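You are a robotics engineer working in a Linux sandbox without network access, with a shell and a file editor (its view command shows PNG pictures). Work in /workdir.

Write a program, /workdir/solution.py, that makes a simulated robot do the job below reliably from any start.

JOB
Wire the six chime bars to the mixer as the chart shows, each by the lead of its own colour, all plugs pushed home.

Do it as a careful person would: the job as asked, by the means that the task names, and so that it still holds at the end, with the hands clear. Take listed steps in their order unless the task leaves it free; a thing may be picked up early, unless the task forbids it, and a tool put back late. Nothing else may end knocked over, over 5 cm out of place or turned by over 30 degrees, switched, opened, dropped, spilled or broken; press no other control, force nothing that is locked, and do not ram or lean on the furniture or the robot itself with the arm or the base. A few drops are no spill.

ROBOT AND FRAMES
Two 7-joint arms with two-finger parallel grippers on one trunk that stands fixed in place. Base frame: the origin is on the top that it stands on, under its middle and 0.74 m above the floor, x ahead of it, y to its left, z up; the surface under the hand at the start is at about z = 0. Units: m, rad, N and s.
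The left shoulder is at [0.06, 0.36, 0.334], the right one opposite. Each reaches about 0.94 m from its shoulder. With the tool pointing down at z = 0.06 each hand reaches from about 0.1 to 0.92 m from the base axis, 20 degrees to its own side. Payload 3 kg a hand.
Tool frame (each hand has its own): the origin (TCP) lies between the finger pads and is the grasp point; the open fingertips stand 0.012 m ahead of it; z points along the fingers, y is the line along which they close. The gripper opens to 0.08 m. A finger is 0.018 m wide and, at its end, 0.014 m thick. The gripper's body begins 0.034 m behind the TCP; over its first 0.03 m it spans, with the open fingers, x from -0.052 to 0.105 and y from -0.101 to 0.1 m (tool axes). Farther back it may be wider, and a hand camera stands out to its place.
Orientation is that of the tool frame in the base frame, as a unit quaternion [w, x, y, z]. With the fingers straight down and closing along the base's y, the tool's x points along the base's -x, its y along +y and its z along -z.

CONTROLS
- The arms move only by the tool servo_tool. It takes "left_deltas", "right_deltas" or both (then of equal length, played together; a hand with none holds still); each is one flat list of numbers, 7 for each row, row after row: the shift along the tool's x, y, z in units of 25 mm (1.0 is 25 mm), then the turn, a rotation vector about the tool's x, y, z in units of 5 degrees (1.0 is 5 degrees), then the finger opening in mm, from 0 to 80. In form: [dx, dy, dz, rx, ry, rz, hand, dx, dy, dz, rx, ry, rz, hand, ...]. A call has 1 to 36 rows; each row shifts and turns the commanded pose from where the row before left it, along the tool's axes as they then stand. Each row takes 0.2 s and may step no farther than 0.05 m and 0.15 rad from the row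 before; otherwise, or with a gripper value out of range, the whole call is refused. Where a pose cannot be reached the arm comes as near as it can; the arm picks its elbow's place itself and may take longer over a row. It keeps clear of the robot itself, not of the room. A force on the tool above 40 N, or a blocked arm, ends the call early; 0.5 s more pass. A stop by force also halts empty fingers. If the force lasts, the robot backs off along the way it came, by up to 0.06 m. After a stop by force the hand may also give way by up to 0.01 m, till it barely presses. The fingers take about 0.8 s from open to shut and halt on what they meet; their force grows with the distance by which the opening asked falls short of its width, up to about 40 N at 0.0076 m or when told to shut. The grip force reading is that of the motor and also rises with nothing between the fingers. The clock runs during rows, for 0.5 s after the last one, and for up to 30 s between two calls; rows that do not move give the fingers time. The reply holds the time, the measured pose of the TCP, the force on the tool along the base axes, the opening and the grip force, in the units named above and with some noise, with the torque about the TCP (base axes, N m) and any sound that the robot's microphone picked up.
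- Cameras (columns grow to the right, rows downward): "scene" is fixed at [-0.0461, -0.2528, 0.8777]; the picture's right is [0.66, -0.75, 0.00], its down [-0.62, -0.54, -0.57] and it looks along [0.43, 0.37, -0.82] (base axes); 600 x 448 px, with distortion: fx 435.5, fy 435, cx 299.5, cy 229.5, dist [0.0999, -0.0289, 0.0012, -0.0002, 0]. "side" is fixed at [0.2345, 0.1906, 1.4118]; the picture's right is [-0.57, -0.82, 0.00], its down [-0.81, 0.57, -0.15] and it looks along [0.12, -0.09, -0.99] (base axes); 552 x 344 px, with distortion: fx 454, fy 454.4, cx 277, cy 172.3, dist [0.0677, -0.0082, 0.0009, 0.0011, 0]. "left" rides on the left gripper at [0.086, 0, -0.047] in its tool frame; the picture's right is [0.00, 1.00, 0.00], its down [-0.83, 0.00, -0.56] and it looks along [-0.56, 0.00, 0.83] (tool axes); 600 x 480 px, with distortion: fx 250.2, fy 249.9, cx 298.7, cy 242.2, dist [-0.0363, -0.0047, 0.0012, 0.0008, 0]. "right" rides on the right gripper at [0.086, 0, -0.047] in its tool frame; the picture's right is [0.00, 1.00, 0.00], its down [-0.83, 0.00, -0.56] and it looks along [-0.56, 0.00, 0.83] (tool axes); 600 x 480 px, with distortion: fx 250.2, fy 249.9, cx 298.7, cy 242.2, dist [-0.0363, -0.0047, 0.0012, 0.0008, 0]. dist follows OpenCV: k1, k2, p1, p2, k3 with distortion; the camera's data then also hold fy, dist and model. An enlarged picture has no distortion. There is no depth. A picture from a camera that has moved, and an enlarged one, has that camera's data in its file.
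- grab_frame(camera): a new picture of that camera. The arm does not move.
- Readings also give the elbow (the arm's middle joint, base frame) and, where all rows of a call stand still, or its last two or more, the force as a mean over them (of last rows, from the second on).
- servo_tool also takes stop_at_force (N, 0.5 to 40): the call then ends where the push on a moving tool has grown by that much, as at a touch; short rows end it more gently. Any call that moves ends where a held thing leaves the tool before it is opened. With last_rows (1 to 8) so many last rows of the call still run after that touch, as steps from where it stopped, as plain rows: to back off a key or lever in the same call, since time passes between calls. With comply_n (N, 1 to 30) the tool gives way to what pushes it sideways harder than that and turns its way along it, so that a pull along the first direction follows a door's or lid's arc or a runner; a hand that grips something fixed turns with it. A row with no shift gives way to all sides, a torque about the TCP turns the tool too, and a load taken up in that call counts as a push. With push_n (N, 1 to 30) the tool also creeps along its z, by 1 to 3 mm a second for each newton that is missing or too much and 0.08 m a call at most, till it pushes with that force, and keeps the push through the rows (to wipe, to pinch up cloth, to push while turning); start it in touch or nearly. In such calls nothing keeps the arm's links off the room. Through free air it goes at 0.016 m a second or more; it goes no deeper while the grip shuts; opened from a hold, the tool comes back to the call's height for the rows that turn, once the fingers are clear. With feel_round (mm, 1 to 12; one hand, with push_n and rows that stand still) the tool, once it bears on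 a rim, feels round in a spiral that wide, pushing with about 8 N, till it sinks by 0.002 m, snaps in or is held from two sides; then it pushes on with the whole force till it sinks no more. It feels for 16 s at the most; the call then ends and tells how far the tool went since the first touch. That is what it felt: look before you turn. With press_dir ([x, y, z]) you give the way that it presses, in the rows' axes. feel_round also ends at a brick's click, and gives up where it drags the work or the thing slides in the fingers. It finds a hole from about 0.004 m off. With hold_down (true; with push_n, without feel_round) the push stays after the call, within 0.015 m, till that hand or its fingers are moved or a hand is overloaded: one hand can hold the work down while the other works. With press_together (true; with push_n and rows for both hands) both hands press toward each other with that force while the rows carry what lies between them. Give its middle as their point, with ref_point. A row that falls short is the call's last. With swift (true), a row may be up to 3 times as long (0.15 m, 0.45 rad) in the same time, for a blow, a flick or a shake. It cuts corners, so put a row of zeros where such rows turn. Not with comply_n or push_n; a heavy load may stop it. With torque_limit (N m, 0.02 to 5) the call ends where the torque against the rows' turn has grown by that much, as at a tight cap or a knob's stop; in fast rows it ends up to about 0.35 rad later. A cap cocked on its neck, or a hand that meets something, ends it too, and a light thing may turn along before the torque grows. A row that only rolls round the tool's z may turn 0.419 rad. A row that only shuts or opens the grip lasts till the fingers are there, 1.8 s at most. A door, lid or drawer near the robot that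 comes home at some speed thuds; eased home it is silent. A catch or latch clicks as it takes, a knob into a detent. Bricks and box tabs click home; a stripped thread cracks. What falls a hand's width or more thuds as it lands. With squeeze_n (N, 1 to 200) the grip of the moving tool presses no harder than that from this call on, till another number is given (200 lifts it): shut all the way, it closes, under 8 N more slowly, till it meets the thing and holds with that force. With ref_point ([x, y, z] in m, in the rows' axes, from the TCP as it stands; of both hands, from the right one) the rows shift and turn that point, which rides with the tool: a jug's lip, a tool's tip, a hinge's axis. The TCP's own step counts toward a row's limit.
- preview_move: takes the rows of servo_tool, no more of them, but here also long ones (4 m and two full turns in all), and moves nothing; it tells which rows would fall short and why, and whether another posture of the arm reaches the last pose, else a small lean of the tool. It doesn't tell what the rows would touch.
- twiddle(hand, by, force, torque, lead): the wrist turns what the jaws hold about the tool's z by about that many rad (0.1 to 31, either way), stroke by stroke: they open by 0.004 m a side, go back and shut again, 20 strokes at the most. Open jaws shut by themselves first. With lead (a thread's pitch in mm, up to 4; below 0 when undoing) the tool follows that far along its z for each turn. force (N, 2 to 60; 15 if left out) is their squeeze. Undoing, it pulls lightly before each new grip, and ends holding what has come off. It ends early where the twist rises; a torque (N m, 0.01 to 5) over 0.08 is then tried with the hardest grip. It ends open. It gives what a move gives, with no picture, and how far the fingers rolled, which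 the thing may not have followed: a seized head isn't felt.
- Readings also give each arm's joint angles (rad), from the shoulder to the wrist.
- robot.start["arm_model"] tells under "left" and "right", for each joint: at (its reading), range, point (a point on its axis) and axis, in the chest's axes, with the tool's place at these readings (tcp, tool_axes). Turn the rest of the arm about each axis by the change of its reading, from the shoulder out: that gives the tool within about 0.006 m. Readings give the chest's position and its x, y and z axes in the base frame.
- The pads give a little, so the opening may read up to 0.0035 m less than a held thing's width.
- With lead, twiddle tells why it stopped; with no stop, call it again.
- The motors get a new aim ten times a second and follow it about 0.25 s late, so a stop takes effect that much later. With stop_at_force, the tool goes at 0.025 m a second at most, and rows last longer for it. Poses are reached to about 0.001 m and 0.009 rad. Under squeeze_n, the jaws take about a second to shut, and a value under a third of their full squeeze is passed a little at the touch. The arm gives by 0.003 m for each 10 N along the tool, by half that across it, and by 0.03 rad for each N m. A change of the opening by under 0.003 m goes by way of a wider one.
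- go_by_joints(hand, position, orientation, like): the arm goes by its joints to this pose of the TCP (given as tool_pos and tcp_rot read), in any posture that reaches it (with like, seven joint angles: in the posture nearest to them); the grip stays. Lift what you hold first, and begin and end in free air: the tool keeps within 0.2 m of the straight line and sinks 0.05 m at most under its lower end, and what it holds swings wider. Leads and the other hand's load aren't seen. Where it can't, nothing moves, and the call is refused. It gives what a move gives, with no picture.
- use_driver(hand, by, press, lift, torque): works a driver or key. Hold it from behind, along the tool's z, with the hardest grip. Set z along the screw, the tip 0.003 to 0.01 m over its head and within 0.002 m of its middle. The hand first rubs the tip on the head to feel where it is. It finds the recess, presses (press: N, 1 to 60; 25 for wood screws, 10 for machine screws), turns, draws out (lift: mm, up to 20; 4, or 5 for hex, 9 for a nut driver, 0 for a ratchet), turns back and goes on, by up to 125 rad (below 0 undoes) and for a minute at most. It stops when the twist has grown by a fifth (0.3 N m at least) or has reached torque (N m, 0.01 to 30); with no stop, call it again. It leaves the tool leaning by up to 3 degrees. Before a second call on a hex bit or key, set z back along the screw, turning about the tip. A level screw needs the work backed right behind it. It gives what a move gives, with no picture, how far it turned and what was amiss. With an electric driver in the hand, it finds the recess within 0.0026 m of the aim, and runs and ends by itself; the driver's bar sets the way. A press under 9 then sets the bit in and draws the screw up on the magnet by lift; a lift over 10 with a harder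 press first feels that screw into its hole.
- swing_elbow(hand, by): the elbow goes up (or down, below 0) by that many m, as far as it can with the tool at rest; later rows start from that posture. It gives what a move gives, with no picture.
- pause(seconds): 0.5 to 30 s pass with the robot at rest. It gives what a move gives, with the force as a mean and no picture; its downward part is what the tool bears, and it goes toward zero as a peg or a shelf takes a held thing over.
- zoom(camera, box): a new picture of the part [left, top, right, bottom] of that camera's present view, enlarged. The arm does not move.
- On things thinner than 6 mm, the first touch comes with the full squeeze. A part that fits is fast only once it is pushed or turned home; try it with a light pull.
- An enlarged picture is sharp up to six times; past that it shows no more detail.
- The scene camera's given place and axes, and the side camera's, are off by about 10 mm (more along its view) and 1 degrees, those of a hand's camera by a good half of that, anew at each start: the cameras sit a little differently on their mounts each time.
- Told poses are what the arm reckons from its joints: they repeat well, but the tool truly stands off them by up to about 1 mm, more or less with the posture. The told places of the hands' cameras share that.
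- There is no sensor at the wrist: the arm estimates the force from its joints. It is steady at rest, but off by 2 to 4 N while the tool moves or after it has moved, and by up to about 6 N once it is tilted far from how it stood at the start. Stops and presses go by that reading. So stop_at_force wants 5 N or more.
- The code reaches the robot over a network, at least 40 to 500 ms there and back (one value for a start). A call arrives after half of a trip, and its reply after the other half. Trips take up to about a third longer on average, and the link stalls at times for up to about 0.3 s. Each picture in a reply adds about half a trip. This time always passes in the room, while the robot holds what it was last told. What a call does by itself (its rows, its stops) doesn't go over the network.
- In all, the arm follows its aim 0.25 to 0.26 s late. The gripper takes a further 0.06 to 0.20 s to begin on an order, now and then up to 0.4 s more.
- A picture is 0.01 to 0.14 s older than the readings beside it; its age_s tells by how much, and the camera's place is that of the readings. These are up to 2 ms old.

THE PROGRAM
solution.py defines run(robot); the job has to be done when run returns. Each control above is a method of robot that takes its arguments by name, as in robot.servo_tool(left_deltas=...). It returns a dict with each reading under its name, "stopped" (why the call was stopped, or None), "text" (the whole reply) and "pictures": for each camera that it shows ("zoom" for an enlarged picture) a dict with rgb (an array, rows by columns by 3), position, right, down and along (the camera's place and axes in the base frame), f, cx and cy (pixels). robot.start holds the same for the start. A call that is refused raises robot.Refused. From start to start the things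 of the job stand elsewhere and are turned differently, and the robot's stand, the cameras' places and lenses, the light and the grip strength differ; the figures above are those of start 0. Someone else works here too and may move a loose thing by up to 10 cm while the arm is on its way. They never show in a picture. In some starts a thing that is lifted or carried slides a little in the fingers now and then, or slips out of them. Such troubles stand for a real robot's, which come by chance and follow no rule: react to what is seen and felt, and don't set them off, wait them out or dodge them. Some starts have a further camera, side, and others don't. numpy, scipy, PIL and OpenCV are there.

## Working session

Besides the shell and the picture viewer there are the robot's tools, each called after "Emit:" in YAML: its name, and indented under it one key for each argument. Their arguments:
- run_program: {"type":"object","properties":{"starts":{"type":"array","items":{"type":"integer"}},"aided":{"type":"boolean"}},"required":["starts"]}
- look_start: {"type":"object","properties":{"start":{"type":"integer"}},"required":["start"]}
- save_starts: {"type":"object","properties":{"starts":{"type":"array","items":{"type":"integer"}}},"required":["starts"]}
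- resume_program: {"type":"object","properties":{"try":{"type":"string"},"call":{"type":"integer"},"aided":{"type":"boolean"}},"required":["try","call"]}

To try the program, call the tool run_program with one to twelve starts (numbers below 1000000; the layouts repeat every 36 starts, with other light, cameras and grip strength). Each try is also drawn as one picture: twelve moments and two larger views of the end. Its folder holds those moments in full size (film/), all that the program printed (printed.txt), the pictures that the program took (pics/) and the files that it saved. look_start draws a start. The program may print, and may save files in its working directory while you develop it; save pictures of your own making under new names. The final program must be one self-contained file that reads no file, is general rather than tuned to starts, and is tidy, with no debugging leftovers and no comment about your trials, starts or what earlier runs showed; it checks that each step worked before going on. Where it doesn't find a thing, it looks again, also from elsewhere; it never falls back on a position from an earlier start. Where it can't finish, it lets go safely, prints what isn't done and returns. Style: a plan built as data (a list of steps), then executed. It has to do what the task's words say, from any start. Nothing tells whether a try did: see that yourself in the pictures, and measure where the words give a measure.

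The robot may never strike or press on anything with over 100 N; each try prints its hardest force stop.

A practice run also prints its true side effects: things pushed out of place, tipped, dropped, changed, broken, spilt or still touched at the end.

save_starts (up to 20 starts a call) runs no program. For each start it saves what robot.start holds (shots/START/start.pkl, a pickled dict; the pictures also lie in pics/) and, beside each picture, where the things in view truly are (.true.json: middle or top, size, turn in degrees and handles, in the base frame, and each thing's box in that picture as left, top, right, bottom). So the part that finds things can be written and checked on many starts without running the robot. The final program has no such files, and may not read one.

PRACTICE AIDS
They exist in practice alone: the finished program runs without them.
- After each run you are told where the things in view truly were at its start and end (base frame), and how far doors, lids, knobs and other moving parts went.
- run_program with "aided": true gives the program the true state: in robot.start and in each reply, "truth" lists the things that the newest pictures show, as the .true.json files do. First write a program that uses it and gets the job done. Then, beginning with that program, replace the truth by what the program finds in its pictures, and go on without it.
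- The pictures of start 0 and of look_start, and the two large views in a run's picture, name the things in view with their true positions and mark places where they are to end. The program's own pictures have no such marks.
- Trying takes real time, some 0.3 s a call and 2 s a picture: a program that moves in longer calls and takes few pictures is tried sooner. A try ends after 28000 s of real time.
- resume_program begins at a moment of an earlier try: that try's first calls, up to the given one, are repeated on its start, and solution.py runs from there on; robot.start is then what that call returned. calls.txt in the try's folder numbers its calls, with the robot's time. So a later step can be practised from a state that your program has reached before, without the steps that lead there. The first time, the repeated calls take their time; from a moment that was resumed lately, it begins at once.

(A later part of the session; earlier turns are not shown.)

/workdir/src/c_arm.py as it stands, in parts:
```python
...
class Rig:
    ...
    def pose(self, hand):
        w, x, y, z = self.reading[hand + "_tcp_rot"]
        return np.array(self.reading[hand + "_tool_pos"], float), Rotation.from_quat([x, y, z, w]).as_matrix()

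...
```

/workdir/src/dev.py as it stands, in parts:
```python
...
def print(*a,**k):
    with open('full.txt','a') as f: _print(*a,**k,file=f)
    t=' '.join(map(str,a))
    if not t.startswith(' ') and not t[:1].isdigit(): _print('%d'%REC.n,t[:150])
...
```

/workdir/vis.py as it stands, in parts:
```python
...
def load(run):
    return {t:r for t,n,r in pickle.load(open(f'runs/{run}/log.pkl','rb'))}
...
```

```bash
cd /workdir; cat src/i_plug.py src/j_plan.py src/dev.py
```

```text
# ---------------------------------------------------------------- plugging in

@dataclass(frozen=True)
class Socket:
    """A socket in the front of the row, and the colour of the lead that belongs in it."""
    colour: int
    v: float
    name: str

    @property
    def on_mixer(self):
        return abs(self.v) < MIXER_HALF

    def plug(self, row, gap=0.0):
        """Its plug, with the barrel that far from the front."""
        return Plug(self.colour, row.to_base(-gap - BARREL_LENGTH / 2, self.v, SOCKET_Z), heading(row.yaw))

    def waiting_plug(self, row):
        """Its plug, held up where nothing of its own colour lies behind it."""
        across = self.v if self.on_mixer else self.v - 0.07 * np.sign(self.v)
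        return Plug(self.colour, row.to_base(-STAND_OFF - BARREL_LENGTH / 2, across, 0.064), heading(row.yaw))


def holding_pose(held, goal):
    """The tool pose that brings a held plug to where goal lies."""
    level = attitude(goal.yaw)
    pin = level @ held.axis
    axes = turn(np.cross(pin, goal.axis) / np.sinc(np.arccos(min(1.0, pin @ goal.axis)) / np.pi)) @ level
    return goal.centre - axes @ held.centre, axes


class Plugger(Sorter):
    """Takes plugs and pushes them into sockets."""

    def serves(self, hand, grip, plug, socket):
        """Whether a hand that takes the plug with that grip gets it into the socket, without winding its cable up."""
        poses = [holding_pose(plug.into(grip.pose), socket.plug(self.row, gap)) for gap in (0.0, STAND_OFF)]
        chain = self.rig.chain[hand]
        return (all(within_reach(self.rig, hand, pose) for pose in poses)
                and abs(sum(chain.bearing(poses[1])[1:]) - sum(chain.bearing(grip.pose)[1:])) < 3.6)

    def choose_grip(self, table, plug, others, socket, hands=HANDS):
        return self.choose("grip", find_grips(table, plug, others), lambda hand, grip: hand in hands and self.serves(hand, grip, plug, socket))

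    def look_closely(self, hand, plug):
        """Looks at a plug from two heights; gives the plug and a map of what else lies round it."""
        rig, gain, spread = self.rig, self.rig.gain[hand], [0.004, 0.003, 0.004, 0.1, 0.1]
        self.go(hand, (plug.point(-0.005) + 0.16 * UP, attitude(plug.yaw)))
        rig.settle()
        high = rig.zoom(hand, plug.corners(-0.07, 0.07, 0.05))
        u, v, z = self.row.to_row(plug.centre)
        table = Table(self.row, [high], gain, self.seated.values(), (u - 0.1, u + 0.1), (v - 0.1, v + 0.1), z - 0.001)
        same = [p for p in table.plugs if p.colour == plug.colour and np.linalg.norm(p.centre - plug.centre) < 0.025]
        if not same or same[0].axis @ plug.axis < 0.8:
            raise Setback(f"the {COLOURS[plug.colour]} plug isn't where it was seen")
        table.plugs.remove(same[0])
        plug = fit_plug(same[0], [high], gain, spread)
        if not rig.move(hand, (plug.point(-0.005) + 0.07 * UP, attitude(plug.yaw)), opening=24, rest=2):
            raise Setback(f"the {hand} hand didn't get over the {COLOURS[plug.colour]} plug")
        low = rig.zoom(hand, plug.corners(-0.035, 0.03, 0.015))
        plug = fit_plug(plug, [high, low], gain, spread)
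        DBG('close', plug, [high, low])
        if plug.score < 0.4:
            raise Setback(f"the {COLOURS[plug.colour]} plug can't be made out")
        return replace(plug, centre=np.r_[plug.centre[:2], max(plug.centre[2], BARREL_RADIUS)]), table

    def pick(self, hand, plug, socket):
        """Takes a plug up from where it lies; gives its place in the tool frame."""
        rig = self.rig
        plug, table = self.look_closely(hand, plug)
        grips = [grip for grip in find_grips(table, plug, table.plugs) if self.serves(hand, grip, plug, socket)]
        if not grips:
            raise Setback(f"no room for the fingers at the {COLOURS[plug.colour]} plug")
        rig.opening[hand] = 1000 * grips[0].opening
        short = self.set_down(hand, grips[0].pose)
        print('  grip', np.round(grips[0].pose[0], 4), grips[0].opening, round(grips[0].cost, 2), 'short %.4f' % short)
        held = plug.into(rig.pose(hand))
        if held.centre[2] > FINGERTIP - 0.001:
            raise Setback(f"the fingers didn't get down beside the {COLOURS[plug.colour]} plug")
        rig.move(hand, opening=0, rest=4)
        self.check_hold(hand)
        rig.move(hand, raised(rig.aim[hand], max(0.092, plug.centre[2] + 0.035)), stride=0.015)
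        return replace(held, centre=held.centre * [1, 0, 1], axis=unit(held.axis * [1, 0, 1]))

    def check_hold(self, hand):
        if not 0.0105 < self.rig.width(hand) < 0.015:
            raise Setback(f"the fingers hold no plug: they are {1000 * self.rig.width(hand):.1f} mm apart")

    def measure_held(self, hand, held):
        """Where the plug now sits in the fingers."""
        self.check_hold(hand)
        pose, gain = self.rig.pose(hand), self.rig.gain[hand]
        plug = held.out_of(pose)
        views = [self.rig.zoom(hand, plug.corners(-0.035, 0.03, 0.01))]
        stayed = fit_plug(plug, views, gain, [0.0008, 0.0006, 0.0008, 0.02, 0.02], held=True)
        slid = fit_plug(plug, views, gain, [0.005, 0.0006, 0.003, 0.02, 0.15], (0, -0.007, 0.007), held=True)
        best = slid if slid.score > stayed.score + 0.12 else stayed
        DBG('held', best, views, pose)
        print('   was', np.round(1000 * held.centre, 1), 'scores %.2f %.2f' % (stayed.score, slid.score), 'width', self.rig.width(hand))
        if best.score < 0.45:
            raise Setback(f"the {COLOURS[held.colour]} plug can't be made out in the fingers")
        return best.into(pose)

    def feel_in(self, hand, held, spiral):
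        """Pushes the held plug into the hole that it stands at; gives how much of its pin stays out."""
        self.rig.play(hand, [[0] * 7], push_n=26, feel_round=spiral, press_dir=held.axis.tolist())
        self.rig.aim[hand] = self.rig.pose(hand)
        return -self.row.to_row(held.out_of(self.rig.pose(hand)).point(BARREL_LENGTH / 2))[0]

    def insert(self, hand, held, socket):
        """Carries a held plug to its socket and pushes it in."""
        rig, row = self.rig, self.row
        waiting = holding_pose(held, socket.waiting_plug(row))
        if not rig.move(hand, *rig.arc(hand, raised(waiting, 0.092)), stride=0.025, swing=0.1):
            raise Setback(f"the {COLOURS[held.colour]} plug didn't get to {socket.name}")
        for spiral in (4, 6, 8):
            rig.move(hand, holding_pose(held, socket.waiting_plug(row)), stride=0.015, rest=1)
            held = self.measure_held(hand, held)
            ready = holding_pose(held, socket.plug(row, STAND_OFF))
            rig.move(hand, shifted(ready, 0.028 * UP), ready, stride=0.015, rest=2)
            mouth = row.to_base(0.0, socket.v, SOCKET_Z)
            view = rig.zoom(hand, socket.plug(row).corners(0.017, 0.018, 0.014))
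            seen = find_mark(view, mouth, row.axes[:, 1], UP, "ring" if socket.on_mixer else "hole", 0.005)
            off = np.zeros(3) if seen is None else seen - mouth
            self.check_hold(hand)
            touching = shifted(holding_pose(held, socket.plug(row, PIN_LENGTH + 0.002)), off)
            rig.move(hand, touching, stride=0.005, stop_at_force=10)
            gap = self.feel_in(hand, held, spiral)
            print('  mouth', None if seen is None else np.round(1000 * off @ row.axes, 1), 'gap %.4f' % gap, np.round(1000 * (rig.pose(hand)[0] - touching[0]) @ row.axes, 1), 'snap' in rig.reading['text'])
            if gap < 0.016:
                return
            rig.move(hand, shifted(rig.aim[hand], (gap - STAND_OFF) * row.axes[:, 0]), shifted(ready, 0.028 * UP), stride=0.01)
        raise Setback(f"the {COLOURS[held.colour]} plug didn't go into {socket.name}")

    def let_go(self, hand):
        self.rig.move(hand, opening=21, rest=2)
        self.rig.move(hand, raised(self.rig.aim[hand], max(0.11, self.rig.aim[hand][0][2])), stride=0.015, rest=2)

    def gap_at(self, hand, socket):
        """How far its plug stands out of a socket, as the hand's camera sees it; None where no plug is seen in it."""
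        plug = socket.plug(self.row)
        views = [self.rig.zoom(hand, plug.corners(-0.06, 0.02, 0.012))]
        found = fit_plug(plug, views, self.rig.gain[hand], [0.02, 0.0007, 0.0004, 0.015, 0.012], (0, -0.007, -0.014, -0.021))
        DBG('seated', found, views)
        gap = float((plug.centre - found.centre) @ plug.axis)
        print('  seated', np.round(1000 * (found.centre - plug.centre) @ self.row.axes, 1))
        return gap if found.score > 0.33 else None

    def seat(self, hand, socket):
        """With the hand over a socket, sees that the plug in it is home, and pushes it on where it isn't."""
        rig, held = self.rig, Plug(socket.colour, np.array([-0.005, 0, 0.006]), np.array([-1.0, 0, 0]))
        for _ in range(4):
            gap = self.gap_at(hand, socket)
            if gap is None:
                break
            if gap < 0.0015:
                self.seated[socket] = socket.plug(self.row)
                return
            pose = holding_pose(held, socket.plug(self.row, gap))
            rig.move(hand, raised(pose, 0.08), opening=21)
            self.set_down(hand, pose)
            rig.move(hand, opening=0, rest=4)
            self.check_hold(hand)
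            self.feel_in(hand, held, 1)
            self.let_go(hand)
        raise Setback(f"the {COLOURS[socket.colour]} plug isn't home in {socket.name}")

    def put_back(self, hand, pose):
        """Lays a held plug down where it was taken."""
        rig = self.rig
        if rig.width(hand) > 0.005 and rig.opening[hand] == 0 and rig.aim[hand][0][2] > pose[0][2] + 0.01:
            if row_distance(self.row, [rig.aim[hand][0]]) < STAND_OFF and rig.aim[hand][0][2] < ROW_TOP:
                rig.move(hand, shifted(rig.aim[hand], -0.035 * self.row.axes[:, 0]), stride=0.01)
            self.rise(hand, 0.092)
            rig.move(hand, *rig.arc(hand, raised(pose, 0.092)), stride=0.025, swing=0.1)
            rig.move(hand, shifted(pose, 0.006 * UP), stride=0.005, stop_at_force=8)
        self.let_go(hand)

    def plug_in(self, hand, grip, plug, socket):
        LOG('plug ' + socket.name, hand, plug, grip, np.zeros(3), self)
        self.tried.append(("grip", hand, grip.pose[0]))
        try:
            self.insert(hand, self.pick(hand, plug, socket), socket)
        except Setback:
            self.put_back(hand, grip.pose)
            raise
        self.let_go(hand)
        self.seat(hand, socket)


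# ---------------------------------------------------------------- the plan

@dataclass
class Step:
    """Something to do. Its action may give further steps, which come next."""
    name: str
    action: object
    args: tuple = ()
    tries: int = 3
    vital: bool = False


class Wiring(Plugger):
    """The job."""

    def sockets(self, colour):
        number = self.inputs[COLOURS[colour]]
        return [Socket(colour, float(BAR_V[colour]), f"the {COLOURS[colour]} bar"), Socket(colour, float(INPUT_V[number]), f"input {number + 1}")]

    def open_sockets(self, colours=range(6)):
        return [socket for colour in colours for socket in self.sockets(colour) if socket not in self.seated]

    def wiring_steps(self):
        """A step for each lead that is still to be plugged in, the nearest to the row first."""
        plugs = self.survey().plugs

        def distance(colour):
            return -np.mean([self.row.to_row(plug.centre)[0] for plug in plugs if plug.colour == colour] or [0])

        colours = sorted({socket.colour for socket in self.open_sockets()}, key=distance)
        return [Step(f"wire the {COLOURS[colour]} lead", self.wire, (colour,), tries=8) for colour in colours]

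    def loose_ends(self, colour):
        """Each loose plug of a lead with the socket that it is for, so that the lead doesn't cross itself."""
        sockets = self.open_sockets([colour])
        for across in (0.0, 0.25, -0.25):
            plugs = [plug for plug in self.survey(across).plugs if plug.colour == colour][:len(sockets)]
            if plugs:
                break
        else:
            raise Setback(f"no loose {COLOURS[colour]} plug is to be seen")
        leftward = np.sign(sockets[0].v - sockets[-1].v)
        if len(plugs) == 2:
            return list(zip(sorted(plugs, key=lambda plug: -leftward * self.row.to_row(plug.centre)[1]), sockets))
        return [(plugs[0], sockets[int(leftward * (plugs[0].axis @ self.row.axes[:, 1]) < 0)])]

    def wire(self, colour):
        """Plugs in both ends of a lead, first moving a plug that can't be taken as it lies."""
        for _ in range(8):
            if not self.open_sockets([colour]):
                return
            ends = self.loose_ends(colour)
            for plug, socket in ends:
                choice = self.choose_grip(self.table, plug, self.table.others(plug), socket)
                if choice:
                    self.plug_in(*choice, plug, socket)
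                    break
            else:
                if not any(self.free(plug, socket) for plug, socket in ends):
                    raise Setback(f"there is no way to get at the {COLOURS[colour]} lead")
        raise Setback(f"the {COLOURS[colour]} lead is still not wired")

    def free(self, plug, socket):
        """Moves a plug toward a place where it can be taken; tells whether there was a way to."""
        table, others = self.table, self.table.others(plug)

        def takeable(moved):
            choice = self.choose_grip(table, moved, others, socket)
            return choice is not None and choice[1].cost < 0.5

        anchors = [other.point(-0.027) for other in self.seated.values() if other.colour == plug.colour]
        need = max([0.03] + [need for _, need in rake_goals(self.row, [plug])])
        return self.drag(plug, takeable, anchors[0] if anchors else None) or self.rake(plug, need)

    def recover(self):
        if self.hand:
            self.let_go(self.hand)

    def finish(self):
        for hand in HANDS:
            self.park(hand)


def execute(plan, recover):
    """Works through the steps; one that fails is tried again, as often as it allows."""
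    while plan:
        step = plan.pop(0)
        try:
            plan[:0] = step.action(*step.args) or []
        except Setback as setback:
            print(f"{step.name}: {setback}")
            recover()
            if step.tries > 1:
                plan.insert(0, replace(step, tries=step.tries - 1))
            elif step.vital:
                return


def run(robot):
    job = Wiring(robot)
    plan = [
        Step("raise the hands", job.raise_hands),
        Step("find the row", job.find_row, vital=True),
        Step("calibrate the right camera", job.calibrate, ("right",), vital=True),
        Step("calibrate the left camera", job.calibrate, ("left",), vital=True),
        Step("read the chart", job.read_chart, vital=True),
        Step("rake the leads clear of the row", job.clear_strip, tries=6),
        Step("put the leads in order", job.wiring_steps),
        Step("clear the hands", job.finish),
    ]
    execute(plan, job.recover)
    missing = job.open_sockets()
    print("All six leads are wired." if not missing else "Not plugged in: " + ", ".join(socket.name for socket in missing))

# ---- development recorder
import pickle, time, traceback
VERBOSE = True
class Recorder:
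    def __init__(s, robot):
        s._r = robot; s.start = robot.start; s.Refused = robot.Refused; s.log = []; s.n = 0
    def __getattr__(s, name):
        f = getattr(s._r, name)
        def call(**k):
            t = time.time()
            try:
                r = f(**k)
            except s._r.Refused as e:
                s.log.append((name, k, 'REFUSED ' + str(e), 0)); print('  # refused', name, e); raise
            s.n += 1
            slim = dict(r); slim['pictures'] = {c: {a: b for a, b in p.items() if a != 'rgb'} for c, p in r.get('pictures', {}).items()}
            s.log.append((name, k, slim, time.time() - t))
            if 'clock' in r:
                extra = [l for l in r['text'].split('\n') if not l.startswith(('clock', 'left_', 'right_', 'chest', 'left joints', 'right joints', 'stops so far'))]
                if extra and VERBOSE: print('  #', s.n, r['clock'], name, ' | '.join(extra)[:400])
            return r
        return call
pal=np.array([[255,0,0],[255,128,0],[255,255,0],[0,200,0],[0,80,255],[190,0,255],[0,0,0]],np.uint8)
def dump_table(t,extra=(),tag=''):
    im=(np.clip(t.bright,0,1)*200).astype(np.uint8)[...,None].repeat(3,2); m=t.labels>=0; im[m]=pal[t.labels][m]
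    im=np.ascontiguousarray(im)
    for p in t.plugs:
        j,i=t.cells(p.point(np.array([-0.0175,0.0475]))); cv2.arrowedLine(im,(int(i[0]),int(j[0])),(int(i[1]),int(j[1])),(255,255,255),1,tipLength=0.15)
    for a,b in extra:
        j,i=t.cells(np.array([a,b])); cv2.arrowedLine(im,(int(i[0]),int(j[0])),(int(i[1]),int(j[1])),(0,255,255),2,tipLength=0.1)
    cv2.imwrite('map%03d%s.png'%(REC.n,tag),im[::-1,::-1,::-1])
def DBG(tag,plug,views,pose=None):
    ims=[]
    for v in views:
        im=v.rgb.copy()
        for x,y in v.project(paint_edges(plug,v,pose is not None)[0]): cv2.circle(im,(int(round(x)),int(round(y))),2,(255,255,255),-1)
        x,y=v.project(plug.point(0.0475)); cv2.drawMarker(im,(int(round(x)),int(round(y))),(0,255,255),0,12,1)
        ims.append(cv2.resize(im,(500,400)))
    cv2.imwrite('dbg%03d_%s.jpg'%(REC.n,tag),np.hstack(ims)[...,::-1])
    pickle.dump((plug.__dict__,[v.__dict__ for v in views],pose),open('dbg%03d_%s.pkl'%(REC.n,tag),'wb'))
    p=plug if pose is None else plug.into(pose)
    print('  %d %s %s'%(REC.n,tag,COLOURS[p.colour]),np.round(1000*p.centre,1),np.round(p.axis,3),'score %.2f'%p.score)
def LOG(kind,hand,plug,option,shift,job):
    tip=option.pose[0]+0.012*option.pose[1][:,2]
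    print('%d t=%.0f %s %s %s'%(REC.n,job.rig.reading['clock'],kind,hand,COLOURS[plug.colour]),np.round(1000*job.row.to_row(plug.centre)).astype(int),'at',np.round(1000*job.row.to_row(tip)).astype(int),'pitch %.2f cost %.1f'%(np.arcsin(-option.pose[1][2,0]),option.cost),np.round(1000*shift@job.row.axes).astype(int)[:2])
    dump_table(job.table,[(tip,tip+shift+1e-3)])
    pickle.dump({k:(v if k not in('row','plugs') else v.__dict__ if k=='row' else [p.__dict__ for p in v]) for k,v in job.table.__dict__.items() if k in('row','corner','labels','plugs')},open('tab%03d.pkl'%REC.n,'wb'))
_print=print
def print(*a,**k):
    with open('full.txt','a') as f: _print(*a,**k,file=f)
    t=' '.join(map(str,a))
    if not t.startswith(' ') and not t[:1].isdigit(): _print('%d'%REC.n,t[:150])
_run = run
def run(robot):
    global REC
    REC = rec = Recorder(robot); t = time.time()
    try:
        _run(rec)
    finally:
        start = dict(robot.start); start['pictures'] = {c: {a: b for a, b in p.items() if a != 'rgb'} for c, p in start['pictures'].items()}
        pickle.dump((start, rec.log), open('log.pkl', 'wb'))
        print('real time %.0f, in calls %.0f' % (time.time() - t, sum(l[3] for l in rec.log)))
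```

```bash
cd /workdir; ls runs/012_start11 | head -200 | tr '\n' ' '; echo; for s in 11 13 18 24 9 7; do echo "== $s"; grep -n -i "force\|Stopped\|blocked" runs/012_start$s/full.txt | cut -c1-330 | head -14; done
```

```text
calls.txt dbg178_close.jpg dbg178_close.pkl dbg185_held.jpg dbg185_held.pkl dbg192_seated.jpg dbg192_seated.pkl dbg219_close.jpg dbg219_close.pkl dbg226_held.jpg dbg226_held.pkl dbg233_seated.jpg dbg233_seated.pkl dbg244_close.jpg dbg244_close.pkl dbg251_held.jpg dbg251_held.pkl dbg258_seated.jpg dbg258_seated.pkl dbg268_close.jpg dbg268_close.pkl dbg275_held.jpg dbg275_held.pkl dbg282_seated.jpg dbg282_seated.pkl dbg307_close.jpg dbg307_close.pkl dbg314_held.jpg dbg314_held.pkl dbg321_seated.jpg dbg321_seated.pkl dbg334_close.jpg dbg334_close.pkl dbg341_held.jpg dbg341_held.pkl dbg348_seated.jpg dbg348_seated.pkl dbg373_close.jpg dbg373_close.pkl dbg380_held.jpg dbg380_held.pkl dbg387_seated.jpg dbg387_seated.pkl dbg470_close.jpg dbg470_close.pkl dbg477_held.jpg dbg477_held.pkl dbg484_seated.jpg dbg484_seated.pkl dbg495_close.jpg dbg495_close.pkl dbg502_held.jpg dbg502_held.pkl dbg509_seated.jpg dbg509_seated.pkl dbg520_close.jpg dbg520_close.pkl dbg527_held.jpg dbg527_held.pkl dbg534_seated.jpg dbg534_seated.pkl dbg545_close.jpg dbg545_close.pkl dbg552_held.jpg dbg552_held.pkl dbg559_seated.jpg dbg559_seated.pkl dbg570_close.jpg dbg570_close.pkl dbg577_held.jpg dbg577_held.pkl dbg584_seated.jpg dbg584_seated.pkl dbg610_close.jpg dbg610_close.pkl dbg617_held.jpg dbg617_held.pkl dbg624_seated.jpg dbg624_seated.pkl dbg632_seated.jpg dbg632_seated.pkl dbg640_seated.jpg dbg640_seated.pkl film film.png full.txt log.pkl map038.png map048.png map059.png map070.png map080.png map091.png map102.png map112.png map122.png map133.png map143.png map155.png map173.png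 map197.png map213.png map238.png map263.png map287.png map302.png map328.png map353.png map368.png map450.png map465.png map489.png map514.png map539.png map564.png map589.png map605.png pics printed.txt solution.py tab038.pkl tab048.pkl tab059.pkl tab070.pkl tab080.pkl tab091.pkl tab102.pkl tab112.pkl tab122.pkl tab133.pkl tab143.pkl tab155.pkl tab173.pkl tab197.pkl tab213.pkl tab238.pkl tab263.pkl tab287.pkl tab302.pkl tab328.pkl tab353.pkl tab368.pkl tab450.pkl tab465.pkl tab489.pkl tab514.pkl tab539.pkl tab564.pkl tab589.pkl tab605.pkl 
== 11
5:  # 74 107.6 servo_tool stopped in row 4 (left hand): the force on the tool changed by as much as was asked; the commanded pose now lies on the row's line, as far along as the tool got
7:  # 85 126.5 servo_tool stopped in row 4 (right hand): the force on the tool changed by as much as was asked; the commanded pose now lies on the row's line, as far along as the tool got
11:  # 116 181.0 servo_tool stopped in row 4 (right hand): the force on the tool changed by as much as was asked; the commanded pose now lies on the row's line, as far along as the tool got
13:  # 126 198.1 servo_tool stopped in row 4 (right hand): the force on the tool changed by as much as was asked; the commanded pose now lies on the row's line, as far along as the tool got
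24:  # 189 307.5 servo_tool the left tool went since the first touch: [0.0182, -0.0002, -0.0003] | heard: snap | stopped in row 1 (left hand): it sank and bears again, or is held from two sides; the commanded pose is now the measured one
29:  # 203 330.1 servo_tool stopped in row 4 (left hand): the force on the tool changed by as much as was asked; the commanded pose now lies on the row's line, as far along as the tool got
36:  # 230 386.1 servo_tool the left tool went since the first touch: [0.0135, 0.0002, -0.001] | heard: snap | stopped in row 1 (left hand): it sank and bears again, or is held from two sides; the commanded pose is now the measured one
45:  # 255 430.1 servo_tool the right tool went since the first touch: [0.0126, 0.0001, 0.0001] | heard: snap | stopped in row 1 (right hand): it sank and bears again, or is held from two sides; the commanded pose is now the measured one
54:  # 279 476.6 servo_tool the right tool went since the first touch: [0.0128, 0.0001, -0.0008] | heard: snap | stopped in row 1 (right hand): it sank and bears again, or is held from two sides; the commanded pose is now the measured one
59:  # 292 493.6 servo_tool stopped in row 4 (right hand): the force on the tool changed by as much as was asked; the commanded pose now lies on the row's line, as far along as the tool got
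66:  # 315 530.8 servo_tool stopped in row 7 (right hand): the force on the tool passed its limit at 40 N (the readings are from after the stop); the commanded pose is now the measured one
67:  # 317 532.6 servo_tool stopped in row 4 (right hand): the force on the tool changed by as much as was asked; the commanded pose now lies on the row's line, as far along as the tool got
68:  # 318 539.1 servo_tool the right tool went since the first touch: [0.0156, -0.01, -0.0018] | stopped in row 1 (right hand): it sank and bears again, or is held from two sides; the commanded pose is now the measured one
73:  # 324 546.9 servo_tool stopped in row 1 (right hand): the force on the tool passed its limit at 53 N (the readings are from after the stop); the commanded pose is now the measured one
== 13
2:  # 43 56.4 servo_tool stopped in row 4 (right hand): the force on the tool changed by as much as was asked; the commanded pose now lies on the row's line, as far along as the tool got
4:  # 54 70.3 servo_tool stopped in row 4 (right hand): the force on the tool changed by as much as was asked; the commanded pose now lies on the row's line, as far along as the tool got
6:  # 65 84.0 servo_tool stopped in row 4 (right hand): the force on the tool passed its limit at 40 N (the readings are from after the stop); the commanded pose is now the measured one
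8:  # 76 99.5 servo_tool stopped in row 4 (right hand): the force on the tool changed by as much as was asked; the commanded pose now lies on the row's line, as far along as the tool got
11:  # 99 135.6 servo_tool stopped in row 4 (right hand): the force on the tool changed by as much as was asked; the commanded pose now lies on the row's line, as far along as the tool got
13:  # 110 149.6 servo_tool stopped in row 4 (right hand): the force on the tool changed by as much as was asked; the commanded pose now lies on the row's line, as far along as the tool got
15:  # 121 164.2 servo_tool stopped in row 4 (right hand): the force on the tool changed by as much as was asked; the commanded pose now lies on the row's line, as far along as the tool got
17:  # 132 178.1 servo_tool stopped in row 4 (right hand): the force on the tool passed its limit at 40 N (the readings are from after the stop); the commanded pose is now the measured one
19:  # 143 191.9 servo_tool stopped in row 4 (right hand): the force on the tool passed its limit at 40 N (the readings are from after the stop); the commanded pose is now the measured one
21:  # 154 205.7 servo_tool stopped in row 4 (right hand): the force on the tool changed by as much as was asked; the commanded pose now lies on the row's line, as far along as the tool got
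23:  # 165 219.4 servo_tool stopped in row 4 (right hand): the force on the tool changed by as much as was asked; the commanded pose now lies on the row's line, as far along as the tool got
25:  # 176 233.2 servo_tool stopped in row 4 (right hand): the force on the tool changed by as much as was asked; the commanded pose now lies on the row's line, as far along as the tool got
27:  # 187 246.9 servo_tool stopped in row 4 (right hand): the force on the tool changed by as much as was asked; the commanded pose now lies on the row's line, as far along as the tool got
29:  # 198 260.8 servo_tool stopped in row 4 (right hand): the force on the tool changed by as much as was asked; the commanded pose now lies on the row's line, as far along as the tool got
== 18
3:  # 53 79.3 servo_tool stopped in row 4 (right hand): the force on the tool changed by as much as was asked; the commanded pose now lies on the row's line, as far along as the tool got
5:  # 64 96.1 servo_tool stopped in row 4 (right hand): the force on the tool changed by as much as was asked; the commanded pose now lies on the row's line, as far along as the tool got
7:  # 75 112.1 servo_tool stopped in row 4 (right hand): the force on the tool passed its limit at 40 N (the readings are from after the stop); the commanded pose is now the measured one
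17:  # 161 274.6 servo_tool stopped in row 18 (right hand): the force on the tool changed by as much as was asked; the commanded pose now lies on the row's line, as far along as the tool got
25:  # 212 385.7 servo_tool the left tool went since the first touch: [0.0128, 0.0002, 0.0008] | heard: snap | stopped in row 1 (left hand): it sank and bears again, or is held from two sides; the commanded pose is now the measured one
30:  # 225 406.6 servo_tool stopped in row 4 (left hand): the force on the tool changed by as much as was asked; the commanded pose now lies on the row's line, as far along as the tool got
34:  # 242 437.9 servo_tool stopped in row 4 (left hand): the force on the tool changed by as much as was asked; the commanded pose now lies on the row's line, as far along as the tool got
38:  # 251 458.4 servo_tool the left tool went since the first touch: [0.0127, -0.0001, 0.0005] | heard: snap | stopped in row 1 (left hand): it sank and bears again, or is held from two sides; the commanded pose is now the measured one
47:  # 275 500.6 servo_tool the left tool went since the first touch: [0.0123, -0.0001, 0.0001] | heard: snap | stopped in row 1 (left hand): it sank and bears again, or is held from two sides; the commanded pose is now the measured one
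53:  # 290 523.4 servo_tool stopped in row 5 (left hand): the force on the tool changed by as much as was asked; the commanded pose now lies on the row's line, as far along as the tool got
57:  # 299 542.7 servo_tool the left tool went since the first touch: [0.0283, 0.0003, 0.0014] | heard: snap | stopped in row 1 (left hand): it sank and bears again, or is held from two sides; the commanded pose is now the measured one
66:  # 323 586.1 servo_tool the left tool went since the first touch: [0.0125, 0.0001, -0.0001] | heard: snap | stopped in row 1 (left hand): it sank and bears again, or is held from two sides; the commanded pose is now the measured one
71:  # 337 608.3 servo_tool stopped in row 4 (right hand): the force on the tool changed by as much as was asked; the commanded pose now lies on the row's line, as far along as the tool got
75:  # 352 635.2 servo_tool stopped in row 4 (right hand): the force on the tool changed by as much as was asked; the commanded pose now lies on the row's line, as far along as the tool got
== 24
5:  # 77 119.1 servo_tool stopped in row 4 (left hand): the force on the tool changed by as much as was asked; the commanded pose now lies on the row's line, as far along as the tool got
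8:  # 88 133.7 servo_tool stopped in row 4 (left hand): the force on the tool changed by as much as was asked; the commanded pose now lies on the row's line, as far along as the tool got
23:  # 152 233.8 servo_tool stopped in row 4 (left hand): the force on the tool changed by as much as was asked; the commanded pose now lies on the row's line, as far along as the tool got
25:  # 163 247.6 servo_tool stopped in row 4 (left hand): the force on the tool passed its limit at 40 N (the readings are from after the stop); the commanded pose is now the measured one
31:  # 194 291.6 servo_tool stopped in row 4 (left hand): the force on the tool changed by as much as was asked; the commanded pose now lies on the row's line, as far along as the tool got
35:  # 227 335.1 servo_tool stopped in row 4 (left hand): the force on the tool changed by as much as was asked; the commanded pose now lies on the row's line, as far along as the tool got
37:  # 238 349.6 servo_tool stopped in row 4 (left hand): the force on the tool changed by as much as was asked; the commanded pose now lies on the row's line, as far along as the tool got
39:  # 249 363.8 servo_tool stopped in row 4 (left hand): the force on the tool changed by as much as was asked; the commanded pose now lies on the row's line, as far along as the tool got
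41:  # 260 378.3 servo_tool stopped in row 4 (left hand): the force on the tool changed by as much as was asked; the commanded pose now lies on the row's line, as far along as the tool got
44:  # 282 405.2 servo_tool stopped in row 4 (left hand): the force on the tool passed its limit at 40 N (the readings are from after the stop); the commanded pose is now the measured one
47:  # 304 432.7 servo_tool stopped in row 4 (left hand): the force on the tool changed by as much as was asked; the commanded pose now lies on the row's line, as far along as the tool got
49:  # 315 449.6 servo_tool stopped in row 5 (left hand): the force on the tool changed by as much as was asked; the commanded pose now lies on the row's line, as far along as the tool got
51:  # 326 466.6 servo_tool stopped in row 4 (left hand): the force on the tool changed by as much as was asked; the commanded pose now lies on the row's line, as far along as the tool got
53:  # 337 480.4 servo_tool stopped in row 4 (left hand): the force on the tool passed its limit at 40 N (the readings are from after the stop); the commanded pose is now the measured one
== 9
2:  # 42 54.0 servo_tool stopped in row 4 (left hand): the force on the tool changed by as much as was asked; the commanded pose now lies on the row's line, as far along as the tool got
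18:  # 179 281.9 servo_tool the right tool went since the first touch: [0.0125, -0.0002, 0.0015] | heard: snap | stopped in row 1 (right hand): it sank and bears again, or is held from two sides; the commanded pose is now the measured one
23:  # 193 302.8 servo_tool stopped in row 4 (right hand): the force on the tool changed by as much as was asked; the commanded pose now lies on the row's line, as far along as the tool got
30:  # 220 346.6 servo_tool the right tool went since the first touch: [0.0124, -0.0001, 0.0001] | heard: snap | stopped in row 1 (right hand): it sank and bears again, or is held from two sides; the commanded pose is now the measured one
39:  # 244 393.8 servo_tool the right tool went since the first touch: [0.0125, -0.0001, 0.0001] | heard: snap | stopped in row 1 (right hand): it sank and bears again, or is held from two sides; the commanded pose is now the measured one
48:  # 268 430.6 servo_tool the right tool went since the first touch: [0.0178, 0.0001, -0.0002] | heard: snap | stopped in row 1 (right hand): it sank and bears again, or is held from two sides; the commanded pose is now the measured one
57:  # 292 468.4 servo_tool the right tool went since the first touch: [0.0127, -0.0002, 0.0004] | heard: snap | stopped in row 1 (right hand): it sank and bears again, or is held from two sides; the commanded pose is now the measured one
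66:  # 317 508.5 servo_tool the left tool went since the first touch: [0.0126, 0.0001, 0.0003] | heard: snap | stopped in row 1 (left hand): it sank and bears again, or is held from two sides; the commanded pose is now the measured one
75:  # 341 551.1 servo_tool the left tool went since the first touch: [0.0123, 0.0001, -0.0003] | heard: snap | stopped in row 1 (left hand): it sank and bears again, or is held from two sides; the commanded pose is now the measured one
84:  # 366 589.3 servo_tool the right tool went since the first touch: [0.0182, -0.0002, 0.0004] | heard: snap | stopped in row 1 (right hand): it sank and bears again, or is held from two sides; the commanded pose is now the measured one
94:  # 391 632.4 servo_tool the left tool went since the first touch: [0.0182, -0.0003, 0.0001] | heard: snap | stopped in row 1 (left hand): it sank and bears again, or is held from two sides; the commanded pose is now the measured one
103:  # 416 672.8 servo_tool the right tool went since the first touch: [0.0126, -0.0002, 0.0004] | heard: snap | stopped in row 1 (right hand): it sank and bears again, or is held from two sides; the commanded pose is now the measured one
112:  # 440 708.9 servo_tool the right tool went since the first touch: [0.0129, -0.0004, 0.0006] | heard: snap | stopped in row 1 (right hand): it sank and bears again, or is held from two sides; the commanded pose is now the measured one
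121:  # 465 747.3 servo_tool the left tool went since the first touch: [0.0184, 0.0001, -0.0004] | heard: snap | stopped in row 1 (left hand): it sank and bears again, or is held from two sides; the commanded pose is now the measured one
== 7
1:  # 21 26.4 go_by_joints stopped (right hand): the force on the tool passed its limit at 55 N (the readings are from after the stop); the commanded pose is now the measured one
2:  # 22 27.4 go_by_joints stopped (right hand): the force on the tool passed its limit at 40 N (the readings are from after the stop); the commanded pose is now the measured one
3:  # 23 28.4 servo_tool stopped in row 3 (right hand): the force on the tool passed its limit at 40 N (the readings are from after the stop); the commanded pose is now the measured one
5:  # 26 32.0 go_by_joints stopped (right hand): the force on the tool passed its limit at 40 N (the readings are from after the stop); the commanded pose is now the measured one
6:  # 27 33.0 go_by_joints stopped (right hand): the force on the tool passed its limit at 40 N (the readings are from after the stop); the commanded pose is now the measured one
7:  # 28 33.9 servo_tool stopped in row 2 (right hand): the force on the tool passed its limit at 40 N (the readings are from after the stop); the commanded pose is now the measured one
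9:  # 31 37.0 go_by_joints stopped (right hand): the force on the tool passed its limit at 40 N (the readings are from after the stop); the commanded pose is now the measured one
10:  # 32 38.1 go_by_joints stopped (right hand): the force on the tool passed its limit at 40 N (the readings are from after the stop); the commanded pose is now the measured one
11:  # 33 39.2 servo_tool stopped in row 3 (right hand): the force on the tool passed its limit at 40 N (the readings are from after the stop); the commanded pose is now the measured one
```

```bash
cd /workdir; cat > ft.sh <<'E'
#!/bin/bash
# compact view of a run's full.txt: ft.sh RUN [from to]
sed -e 's/the force on the tool changed by as much as was asked.*/TOUCH/; s/the force on the tool passed its limit at \([0-9]*\) N.*/HARD \1/; s/ | stopped in row 1 (.* hand): it sank and bears again.*//; s/the \(left\|right\) tool went since the first touch:/went/; s/servo_tool //; s/stopped in row/row/; s/(\(left\|right\) hand)//; s/; the commanded pose.*//' /workdir/runs/$1/full.txt | awk -v a=${2:-0} -v b=${3:-99999} '{ if ($1=="#") n=$2; else if ($1 ~ /^[0-9]+$/) n=$1; if (n>=a && n<=b) print }' | cut -c1-200
E
chmod +x ft.sh; ./ft.sh 012_start11 280
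```

```text
  282 seated yellow [442.8  87.5  35.1] [1.    0.003 0.006] score 0.80
  seated [0.8 0.1 0.1]
287 t=484 drag right red [-179  210    7] at [-172  153    1] pitch -0.00 cost 4.4 [ 29 -56]
  # 292 493.6 row 4 : TOUCH
  pinch 0.0026 0.0049
302 t=508 plug the red bar right red [-148  153    7] at [-147  148    2] pitch -0.00 cost 0.0 [0 0]
  307 close red [310.9 154.3   3.5] [-0.163  0.986  0.034] score 0.90
  grip [0.3117 0.1494 0.0138] 0.024 0.0 short 0.0003
  314 held red [-3.9  0.1  9. ] [-1.     0.009 -0.018] score 0.80
   was [-4.5 -0.   7.1] scores 0.80 0.78 width 0.0129
  # 315 530.8 row 7 : HARD 40
  # 317 532.6 row 4 : TOUCH
  # 318 539.1 went [0.0156, -0.01, -0.0018]
  mouth None gap -0.0074 [ 39.6 -36.5  -3. ] False
  321 seated red [419.9 319.7  35. ] [ 1.    -0.001  0.   ] score 0.10
  seated [-21.9  -0.1  -0. ]
wire the red lead: the red plug isn't home in the red bar
  # 324 546.9 row 1 : HARD 53
328 t=551 plug input 2 left red [-185  -84    7] at [-185  -79    4] pitch -0.00 cost 1.0 [0 0]
  334 close red [274.1 -84.5   4.5] [ 0.001 -1.     0.003] score 0.86
  grip [ 0.2741 -0.0795  0.0158] 0.024 1.0 short 0.0010
  341 held red [-5.3 -0.6 10.1] [-0.999 -0.003  0.032] score 0.89
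   was [-4.7 -0.   9.8] scores 0.89 0.84 width 0.0125
  # 345 584.2 went [0.0181, -0.0001, -0.0007] | heard: snap
  mouth [ 0.  -0.5 -0.1] gap -0.0021 [34.2 -0.  -0. ] True
  348 seated red [443.9  52.   35. ] [ 1.    -0.001  0.002] score 0.87
  seated [ 1.9 -0.4 -0. ]
353 t=592 drag left red [-14 279   7] at [-69 264   1] pitch -0.00 cost 0.4 [-48 -53]
  # 358 601.0 row 4 : HARD 40
  pinch 0.0030 0.0018
368 t=615 plug the red bar left red [-61 250   7] at [-66 250   2] pitch -0.00 cost 0.0 [0 0]
  373 close red [398.  248.7   3.7] [0.993 0.109 0.05 ] score 0.76
  grip [0.393  0.2482 0.0138] 0.024 0.0 short 0.0008
  380 held red [-5.  -0.5  9.6] [-1.     0.006 -0.014] score 0.87
   was [-4.7  0.   7.6] scores 0.73 0.87 width 0.0125
  # 381 634.3 row 6 : HARD 52
  # 383 636.3 row 5 : TOUCH
  # 384 641.9 went [0.0375, -0.0116, -0.0027]
  mouth None gap -0.0104 [ 42.6 -34.7   9.9] False
  387 seated red [435.2 319.6  35. ] [1.    0.001 0.   ] score 0.10
  seated [-6.6 -0.3 -0. ]
wire the red lead: the red plug isn't home in the red bar
  # 389 648.6 row 3 : HARD 40
  # 390 650.0 row 1 : HARD 44
wire the red lead: there is no way to get at the red lead
wire the red lead: there is no way to get at the red lead
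wire the red lead: there is no way to get at the red lead
wire the red lead: there is no way to get at the red lead
wire the red lead: there is no way to get at the red lead
wire the red lead: there is no way to get at the red lead
450 t=723 drag left green [-232 -235    7] at [-215 -191    1] pitch -0.00 cost 0.2 [26 76]
  # 455 732.2 row 4 : HARD 40
  pinch 0.0030 0.0014
465 t=747 plug the green bar left green [-209 -161    7] at [-207 -156    2] pitch -0.00 cost 0.0 [0 0]
  470 close green [ 250.7 -160.3    4.3] [-0.425 -0.905  0.025] score 0.85
  grip [ 0.2529 -0.1558  0.0139] 0.024 0.0 short -0.0003
  477 held green [-4.8 -0.7  8.1] [-1.    -0.    -0.012] score 0.84
   was [-5.   0.   6.6] scores 0.84 0.84 width 0.0125
  # 481 776.2 went [0.0181, -0.0001, -0.0003] | heard: snap
  mouth [ 0.  -0.7 -0.2] gap -0.0019 [34.   0.1  0.2] True
  484 seated green [ 443.8 -180.5   34.9] [ 1.    -0.002  0.01 ] score 0.48
  seated [ 1.6 -0.5 -0.1]
489 t=784 plug input 6 right green [-232  172    7] at [-231  167    4] pitch -0.00 cost 1.0 [0 0]
  495 close green [226.8 170.4   4.5] [-0.149  0.989  0.012] score 0.87
  # 497 799.4 row 4 : TOUCH
  grip [0.2275 0.1654 0.0158] 0.024 1.0 short 0.0010
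  502 held green [-4.8 -0.  11.5] [-1.     0.002 -0.012] score 0.84
   was [-5.4  0.   9.8] scores 0.84 0.84 width 0.0125
  # 506 819.1 went [0.0289, 0.0006, 0.001] | heard: snap
  mouth [ 0.   0.  -0.1] gap -0.0019 [34.1  0.3 -0.8] True
  509 seated green [442.9 -87.5  34.9] [ 1.    -0.002 -0.   ] score 0.89
  seated [ 0.8  0.1 -0.1]
514 t=827 plug the purple bar left purple [-250 -238    7] at [-249 -233    2] pitch -0.00 cost 0.0 [0 0]
  520 close purple [ 209.  -236.4    3.9] [-0.181 -0.982  0.057] score 0.84
  grip [ 0.2099 -0.2315  0.0138] 0.024 0.0 short -0.0002
  527 held purple [-5.1 -0.7  7.8] [-1.    -0.002 -0.02 ] score 0.96
   was [-4.9 -0.   6.6] scores 0.96 0.91 width 0.0125
  # 531 862.3 went [0.0129, 0.0, -0.0007] | heard: snap
  mouth [ 0.  -0.5 -0. ] gap -0.0024 [34.5 -0.2 -0.3] True
  534 seated purple [ 443.9 -320.9   34.9] [1.    0.002 0.009] score 0.48
  seated [ 1.7 -0.8 -0.1]
539 t=871 plug input 5 right purple [-235   23    7] at [-235   18    2] pitch -0.00 cost 0.0 [0 0]
  545 close purple [223.   23.6   3.9] [-0.066  0.997  0.034] score 0.88
  grip [0.2234 0.0187 0.0138] 0.024 0.0 short -0.0004
  552 held purple [-4.1 -0.2  8.3] [-1.     0.003 -0.019] score 0.84
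   was [-5.  -0.   6.4] scores 0.84 0.84 width 0.0125
  # 556 902.3 went [0.0277, -0.0002, 0.0004] | heard: snap
  mouth [ 0.   0.2 -0.3] gap -0.0019 [33.9 -0.3 -0.5] True
  559 seated purple [442.7 -52.5  34.9] [ 1.     0.002 -0.001] score 0.93
  seated [ 0.6  0.1 -0.1]
564 t=910 plug input 4 left orange [-286 -216    7] at [-286 -211    2] pitch -0.00 cost 0.0 [0 0]
  570 close orange [ 172.4 -216.1    4.3] [-0.019 -0.999  0.036] score 0.89
  grip [ 0.1725 -0.2111  0.0138] 0.024 0.0 short 0.0001
  577 held orange [-4.2 -0.6  8.7] [-1.    -0.001 -0.015] score 0.91
   was [-4.4 -0.   6.9] scores 0.91 0.87 width 0.0129
  # 581 943.4 went [0.0129, 0.0, -0.0003] | heard: snap
  mouth [ 0.  -0.5 -0.2] gap -0.0021 [34.2 -0.  -0.1] True
  584 seated orange [443.4 -18.2  35. ] [1.    0.001 0.006] score 0.92
  seated [ 1.4 -0.6  0. ]
589 t=951 drag right orange [-297  284    7] at [-285  217    1] pitch -0.00 cost 0.5 [ 10 -79]
  # 595 963.9 row 4 : TOUCH
  pinch 0.0030 0.0016
605 t=978 plug the orange bar right orange [-294  201    7] at [-294  196    2] pitch -0.00 cost 0.0 [0 0]
  610 close orange [163.9 201.6   4.3] [0.062 0.998 0.022] score 0.93
  grip [0.1636 0.1966 0.0139] 0.024 0.0 short -0.0001
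  617 held orange [-4.3 -0.3  8.1] [-1.     0.004 -0.011] score 0.87
   was [-4.8  0.   6.8] scores 0.87 0.87 width 0.0129
  # 621 1007.3 went [0.0145, 0.0003, 0.0002]
  mouth [ 0.   0.2 -0.3] gap 0.0020 [30.1  0.3  0.7] False
  624 seated orange [439.5 250.3  35. ] [ 1.    -0.002  0.008] score 0.57
  seated [-2.4  0.4 -0. ]
  # 629 1033.9 went [0.0006, -0.0001, 0.0001]
  632 seated orange [439.8 250.3  35. ] [ 1.    -0.001  0.009] score 0.51
  seated [-2.   0.4  0. ]
  # 637 1051.6 went [0.0035, -0.0001, 0.0001] | heard: snap
  640 seated orange [443.  249.9  35. ] [1.    0.002 0.01 ] score 0.49
  seated [1.1 0.  0. ]
Not plugged in: the red bar
real time 1323, in calls 1270
```

```bash
cd /workdir; cat > lg.py <<'E'
import pickle,sys,numpy as np
from scipy.spatial.transform import Rotation
run,a,b=sys.argv[1],int(sys.argv[2]),int(sys.argv[3])
start,log=pickle.load(open(f'runs/{run}/log.pkl','rb'))
n=0
for name,k,r,t in log:
    if isinstance(r,str):
        if a<=n<=b: print('  ',name,r[:150])
        continue
    n+=1
    if a<=n<=b and 'clock' in r:
        h=k.get('hand') or ('left' if 'left_deltas' in k else 'right' if 'right_deltas' in k else None)
        if h is None: print(n,name); continue
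        w,x,y,z=r[h+'_tcp_rot']; R=Rotation.from_quat([x,y,z,w]).as_matrix()
        rows=len(k.get(h+'_deltas',[]))//7
        print(n,name[:6],h[0],rows,{q:v for q,v in k.items() if q in('stop_at_force','push_n','feel_round')},np.round(1000*np.array(r[h+'_tool_pos']),1),'yaw %.2f z'%np.arctan2(-R[1,0],-R[0,0]),np.round(R[:,2],2),'F',np.round(r[h+'_wrist_force'],0),'T',np.round(r[h+'_torque'],1),'w',r[h+'_grip_width'],(r['stopped'] or '')[:40])
E
./py lg.py 012_start11 310 326; ./py lg.py 012_start11 376 392
```

```text
310 servo_ r 4 {} [311.6 149.7  14.2] yaw 1.74 z [ 0.  0. -1.] F [1. 0. 0.] T [ 0.   0.2 -0. ] w 0.0129 
311 servo_ r 6 {} [311.5 149.2  91.7] yaw 1.74 z [ 0.  0. -1.] F [ 1.  1. -1.] T [ 0.   0.1 -0.2] w 0.0129 
312 servo_ r 18 {} [382.8 249.7  91.5] yaw 0.00 z [-0.03 -0.   -1.  ] F [-0. -0. -1.] T [-0.1 -0.1 -0.1] w 0.0129 
313 servo_ r 3 {} [382.  250.2  71. ] yaw 0.00 z [-0.03 -0.   -1.  ] F [-0.  0. -0.] T [ 0.2 -0.1  0.1] w 0.0129 
315 servo_ r 9 {} [392.9 293.5  51.8] yaw -0.04 z [-0.03 -0.03 -1.  ] F [ 2. -8. -1.] T [0.2 0.2 0. ] w 0.0129 stopped in row 7 (right hand): the force
317 servo_ r 7 {'stop_at_force': 10} [398.7 295.2  44.5] yaw -0.04 z [-0.03 -0.03 -1.  ] F [ 1. -9. -1.] T [ 0.1 -0.  -0. ] w 0.0129 stopped in row 4 (right hand): the force
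318 servo_ r 1 {'push_n': 26, 'feel_round': 4} [445.7 283.4  41.1] yaw -0.03 z [-0.04 -0.03 -1.  ] F [-4. -4. -0.] T [-0.1  0.1 -0. ] w 0.0129 stopped in row 1 (right hand): it sank a
319 servo_ r 2 {} [445.2 282.6  39.8] yaw -0.03 z [-0.04 -0.03 -1.  ] F [-2. -2.  0.] T [-0.   0.1 -0.1] w 0.0191 
320 servo_ r 7 {} [442.8 276.   96.3] yaw -0.04 z [-0.06 -0.03 -1.  ] F [-12. -19. -16.] T [ 0.2  0.1 -0.5] w 0.0182 
322 servo_ r 2 {} [442.9 275.9  96.4] yaw -0.04 z [-0.06 -0.03 -1.  ] F [-12. -20. -16.] T [ 0.2  0.2 -0.5] w 0.0182 
323 servo_ r 3 {} [442.2 274.3 105.7] yaw -0.05 z [-0.06 -0.04 -1.  ] F [-14. -23. -22.] T [ 0.4  0.3 -0.4] w 0.0175 
324 servo_ r 1 {} [439.4 269.3 112.1] yaw -0.05 z [-0.08 -0.04 -1.  ] F [-3. -7. -6.] T [ 0.  -0.   0.1] w 0.0195 stopped in row 1 (right hand): the force
325 go_by_ r 0 {} [341.9   0.  359.2] yaw 0.00 z [-0.31 -0.   -0.95] F [-0.  1.  0.] T [-0.1 -0.   0.1] w 0.0172 
326 pause
376 servo_ l 4 {} [393.3 247.9  14.6] yaw 0.11 z [-0. -0. -1.] F [ 0. -0.  0.] T [-0.1  0.2  0.1] w 0.0125 
377 servo_ l 6 {} [393.  248.3  92.1] yaw 0.11 z [-0. -0. -1.] F [ 1. -0. -0.] T [-0.1  0.1 -0. ] w 0.0125 
378 servo_ l 2 {} [382.6 249.7  92.7] yaw 0.00 z [-0.05 -0.   -1.  ] F [ 0. -1.  0.] T [ 0.1  0.1 -0.1] w 0.0125 
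379 servo_ l 3 {} [383.2 249.9  71.8] yaw 0.00 z [-0.05 -0.   -1.  ] F [ 0. -1.  1.] T [ 0.   0.1 -0. ] w 0.0125 
381 servo_ l 9 {} [385.2 295.6  68.5] yaw -0.04 z [-0.02 -0.   -1.  ] F [  2. -11.  -2.] T [-0.2  0.3 -0.1] w 0.0125 stopped in row 6 (left hand): the force 
383 servo_ l 8 {'stop_at_force': 10} [392.1 298.1  57.7] yaw -0.04 z [-0.02 -0.   -1.  ] F [  0. -12.  -2.] T [ 0.   0.  -0.2] w 0.0125 stopped in row 5 (left hand): the force 
384 servo_ l 1 {'push_n': 26, 'feel_round': 4} [447.6 285.8  54.6] yaw -0.07 z [-0.03 -0.01 -1.  ] F [-3. -4.  1.] T [-0.1  0.2 -0.1] w 0.0125 stopped in row 1 (left hand): it sank an
385 servo_ l 2 {} [446.  284.7  54.3] yaw -0.08 z [-0.04 -0.01 -1.  ] F [-2. -5.  2.] T [ 0.   0.1 -0.2] w 0.0185 
386 servo_ l 6 {} [440.5 280.1 100.4] yaw -0.09 z [-0.05  0.   -1.  ] F [-12. -26. -19.] T [ 0.3  0.3 -0.5] w 0.0175 
388 servo_ l 2 {} [440.6 280.1 100.5] yaw -0.09 z [-0.05  0.   -1.  ] F [-13. -26. -19.] T [ 0.3  0.2 -0.4] w 0.0175 
389 servo_ l 3 {} [436.8 277.1 104.6] yaw -0.10 z [-0.07  0.01 -1.  ] F [ -5. -13.  -3.] T [-0.1  0.2 -0.1] w 0.0185 stopped in row 3 (left hand): the force 
390 servo_ l 1 {} [429.  270.5 127.5] yaw -0.12 z [-0.08 -0.01 -1.  ] F [ -4. -12. -10.] T [-0.1  0.2 -0.1] w 0.0112 stopped in row 1 (left hand): the force 
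391 go_by_ l 0 {} [342.   -0.5 359. ] yaw 0.00 z [-0.3   0.   -0.95] F [ 0. -1. -1.] T [-0.   0.1  0. ] w 0.0125 
392 pause
```

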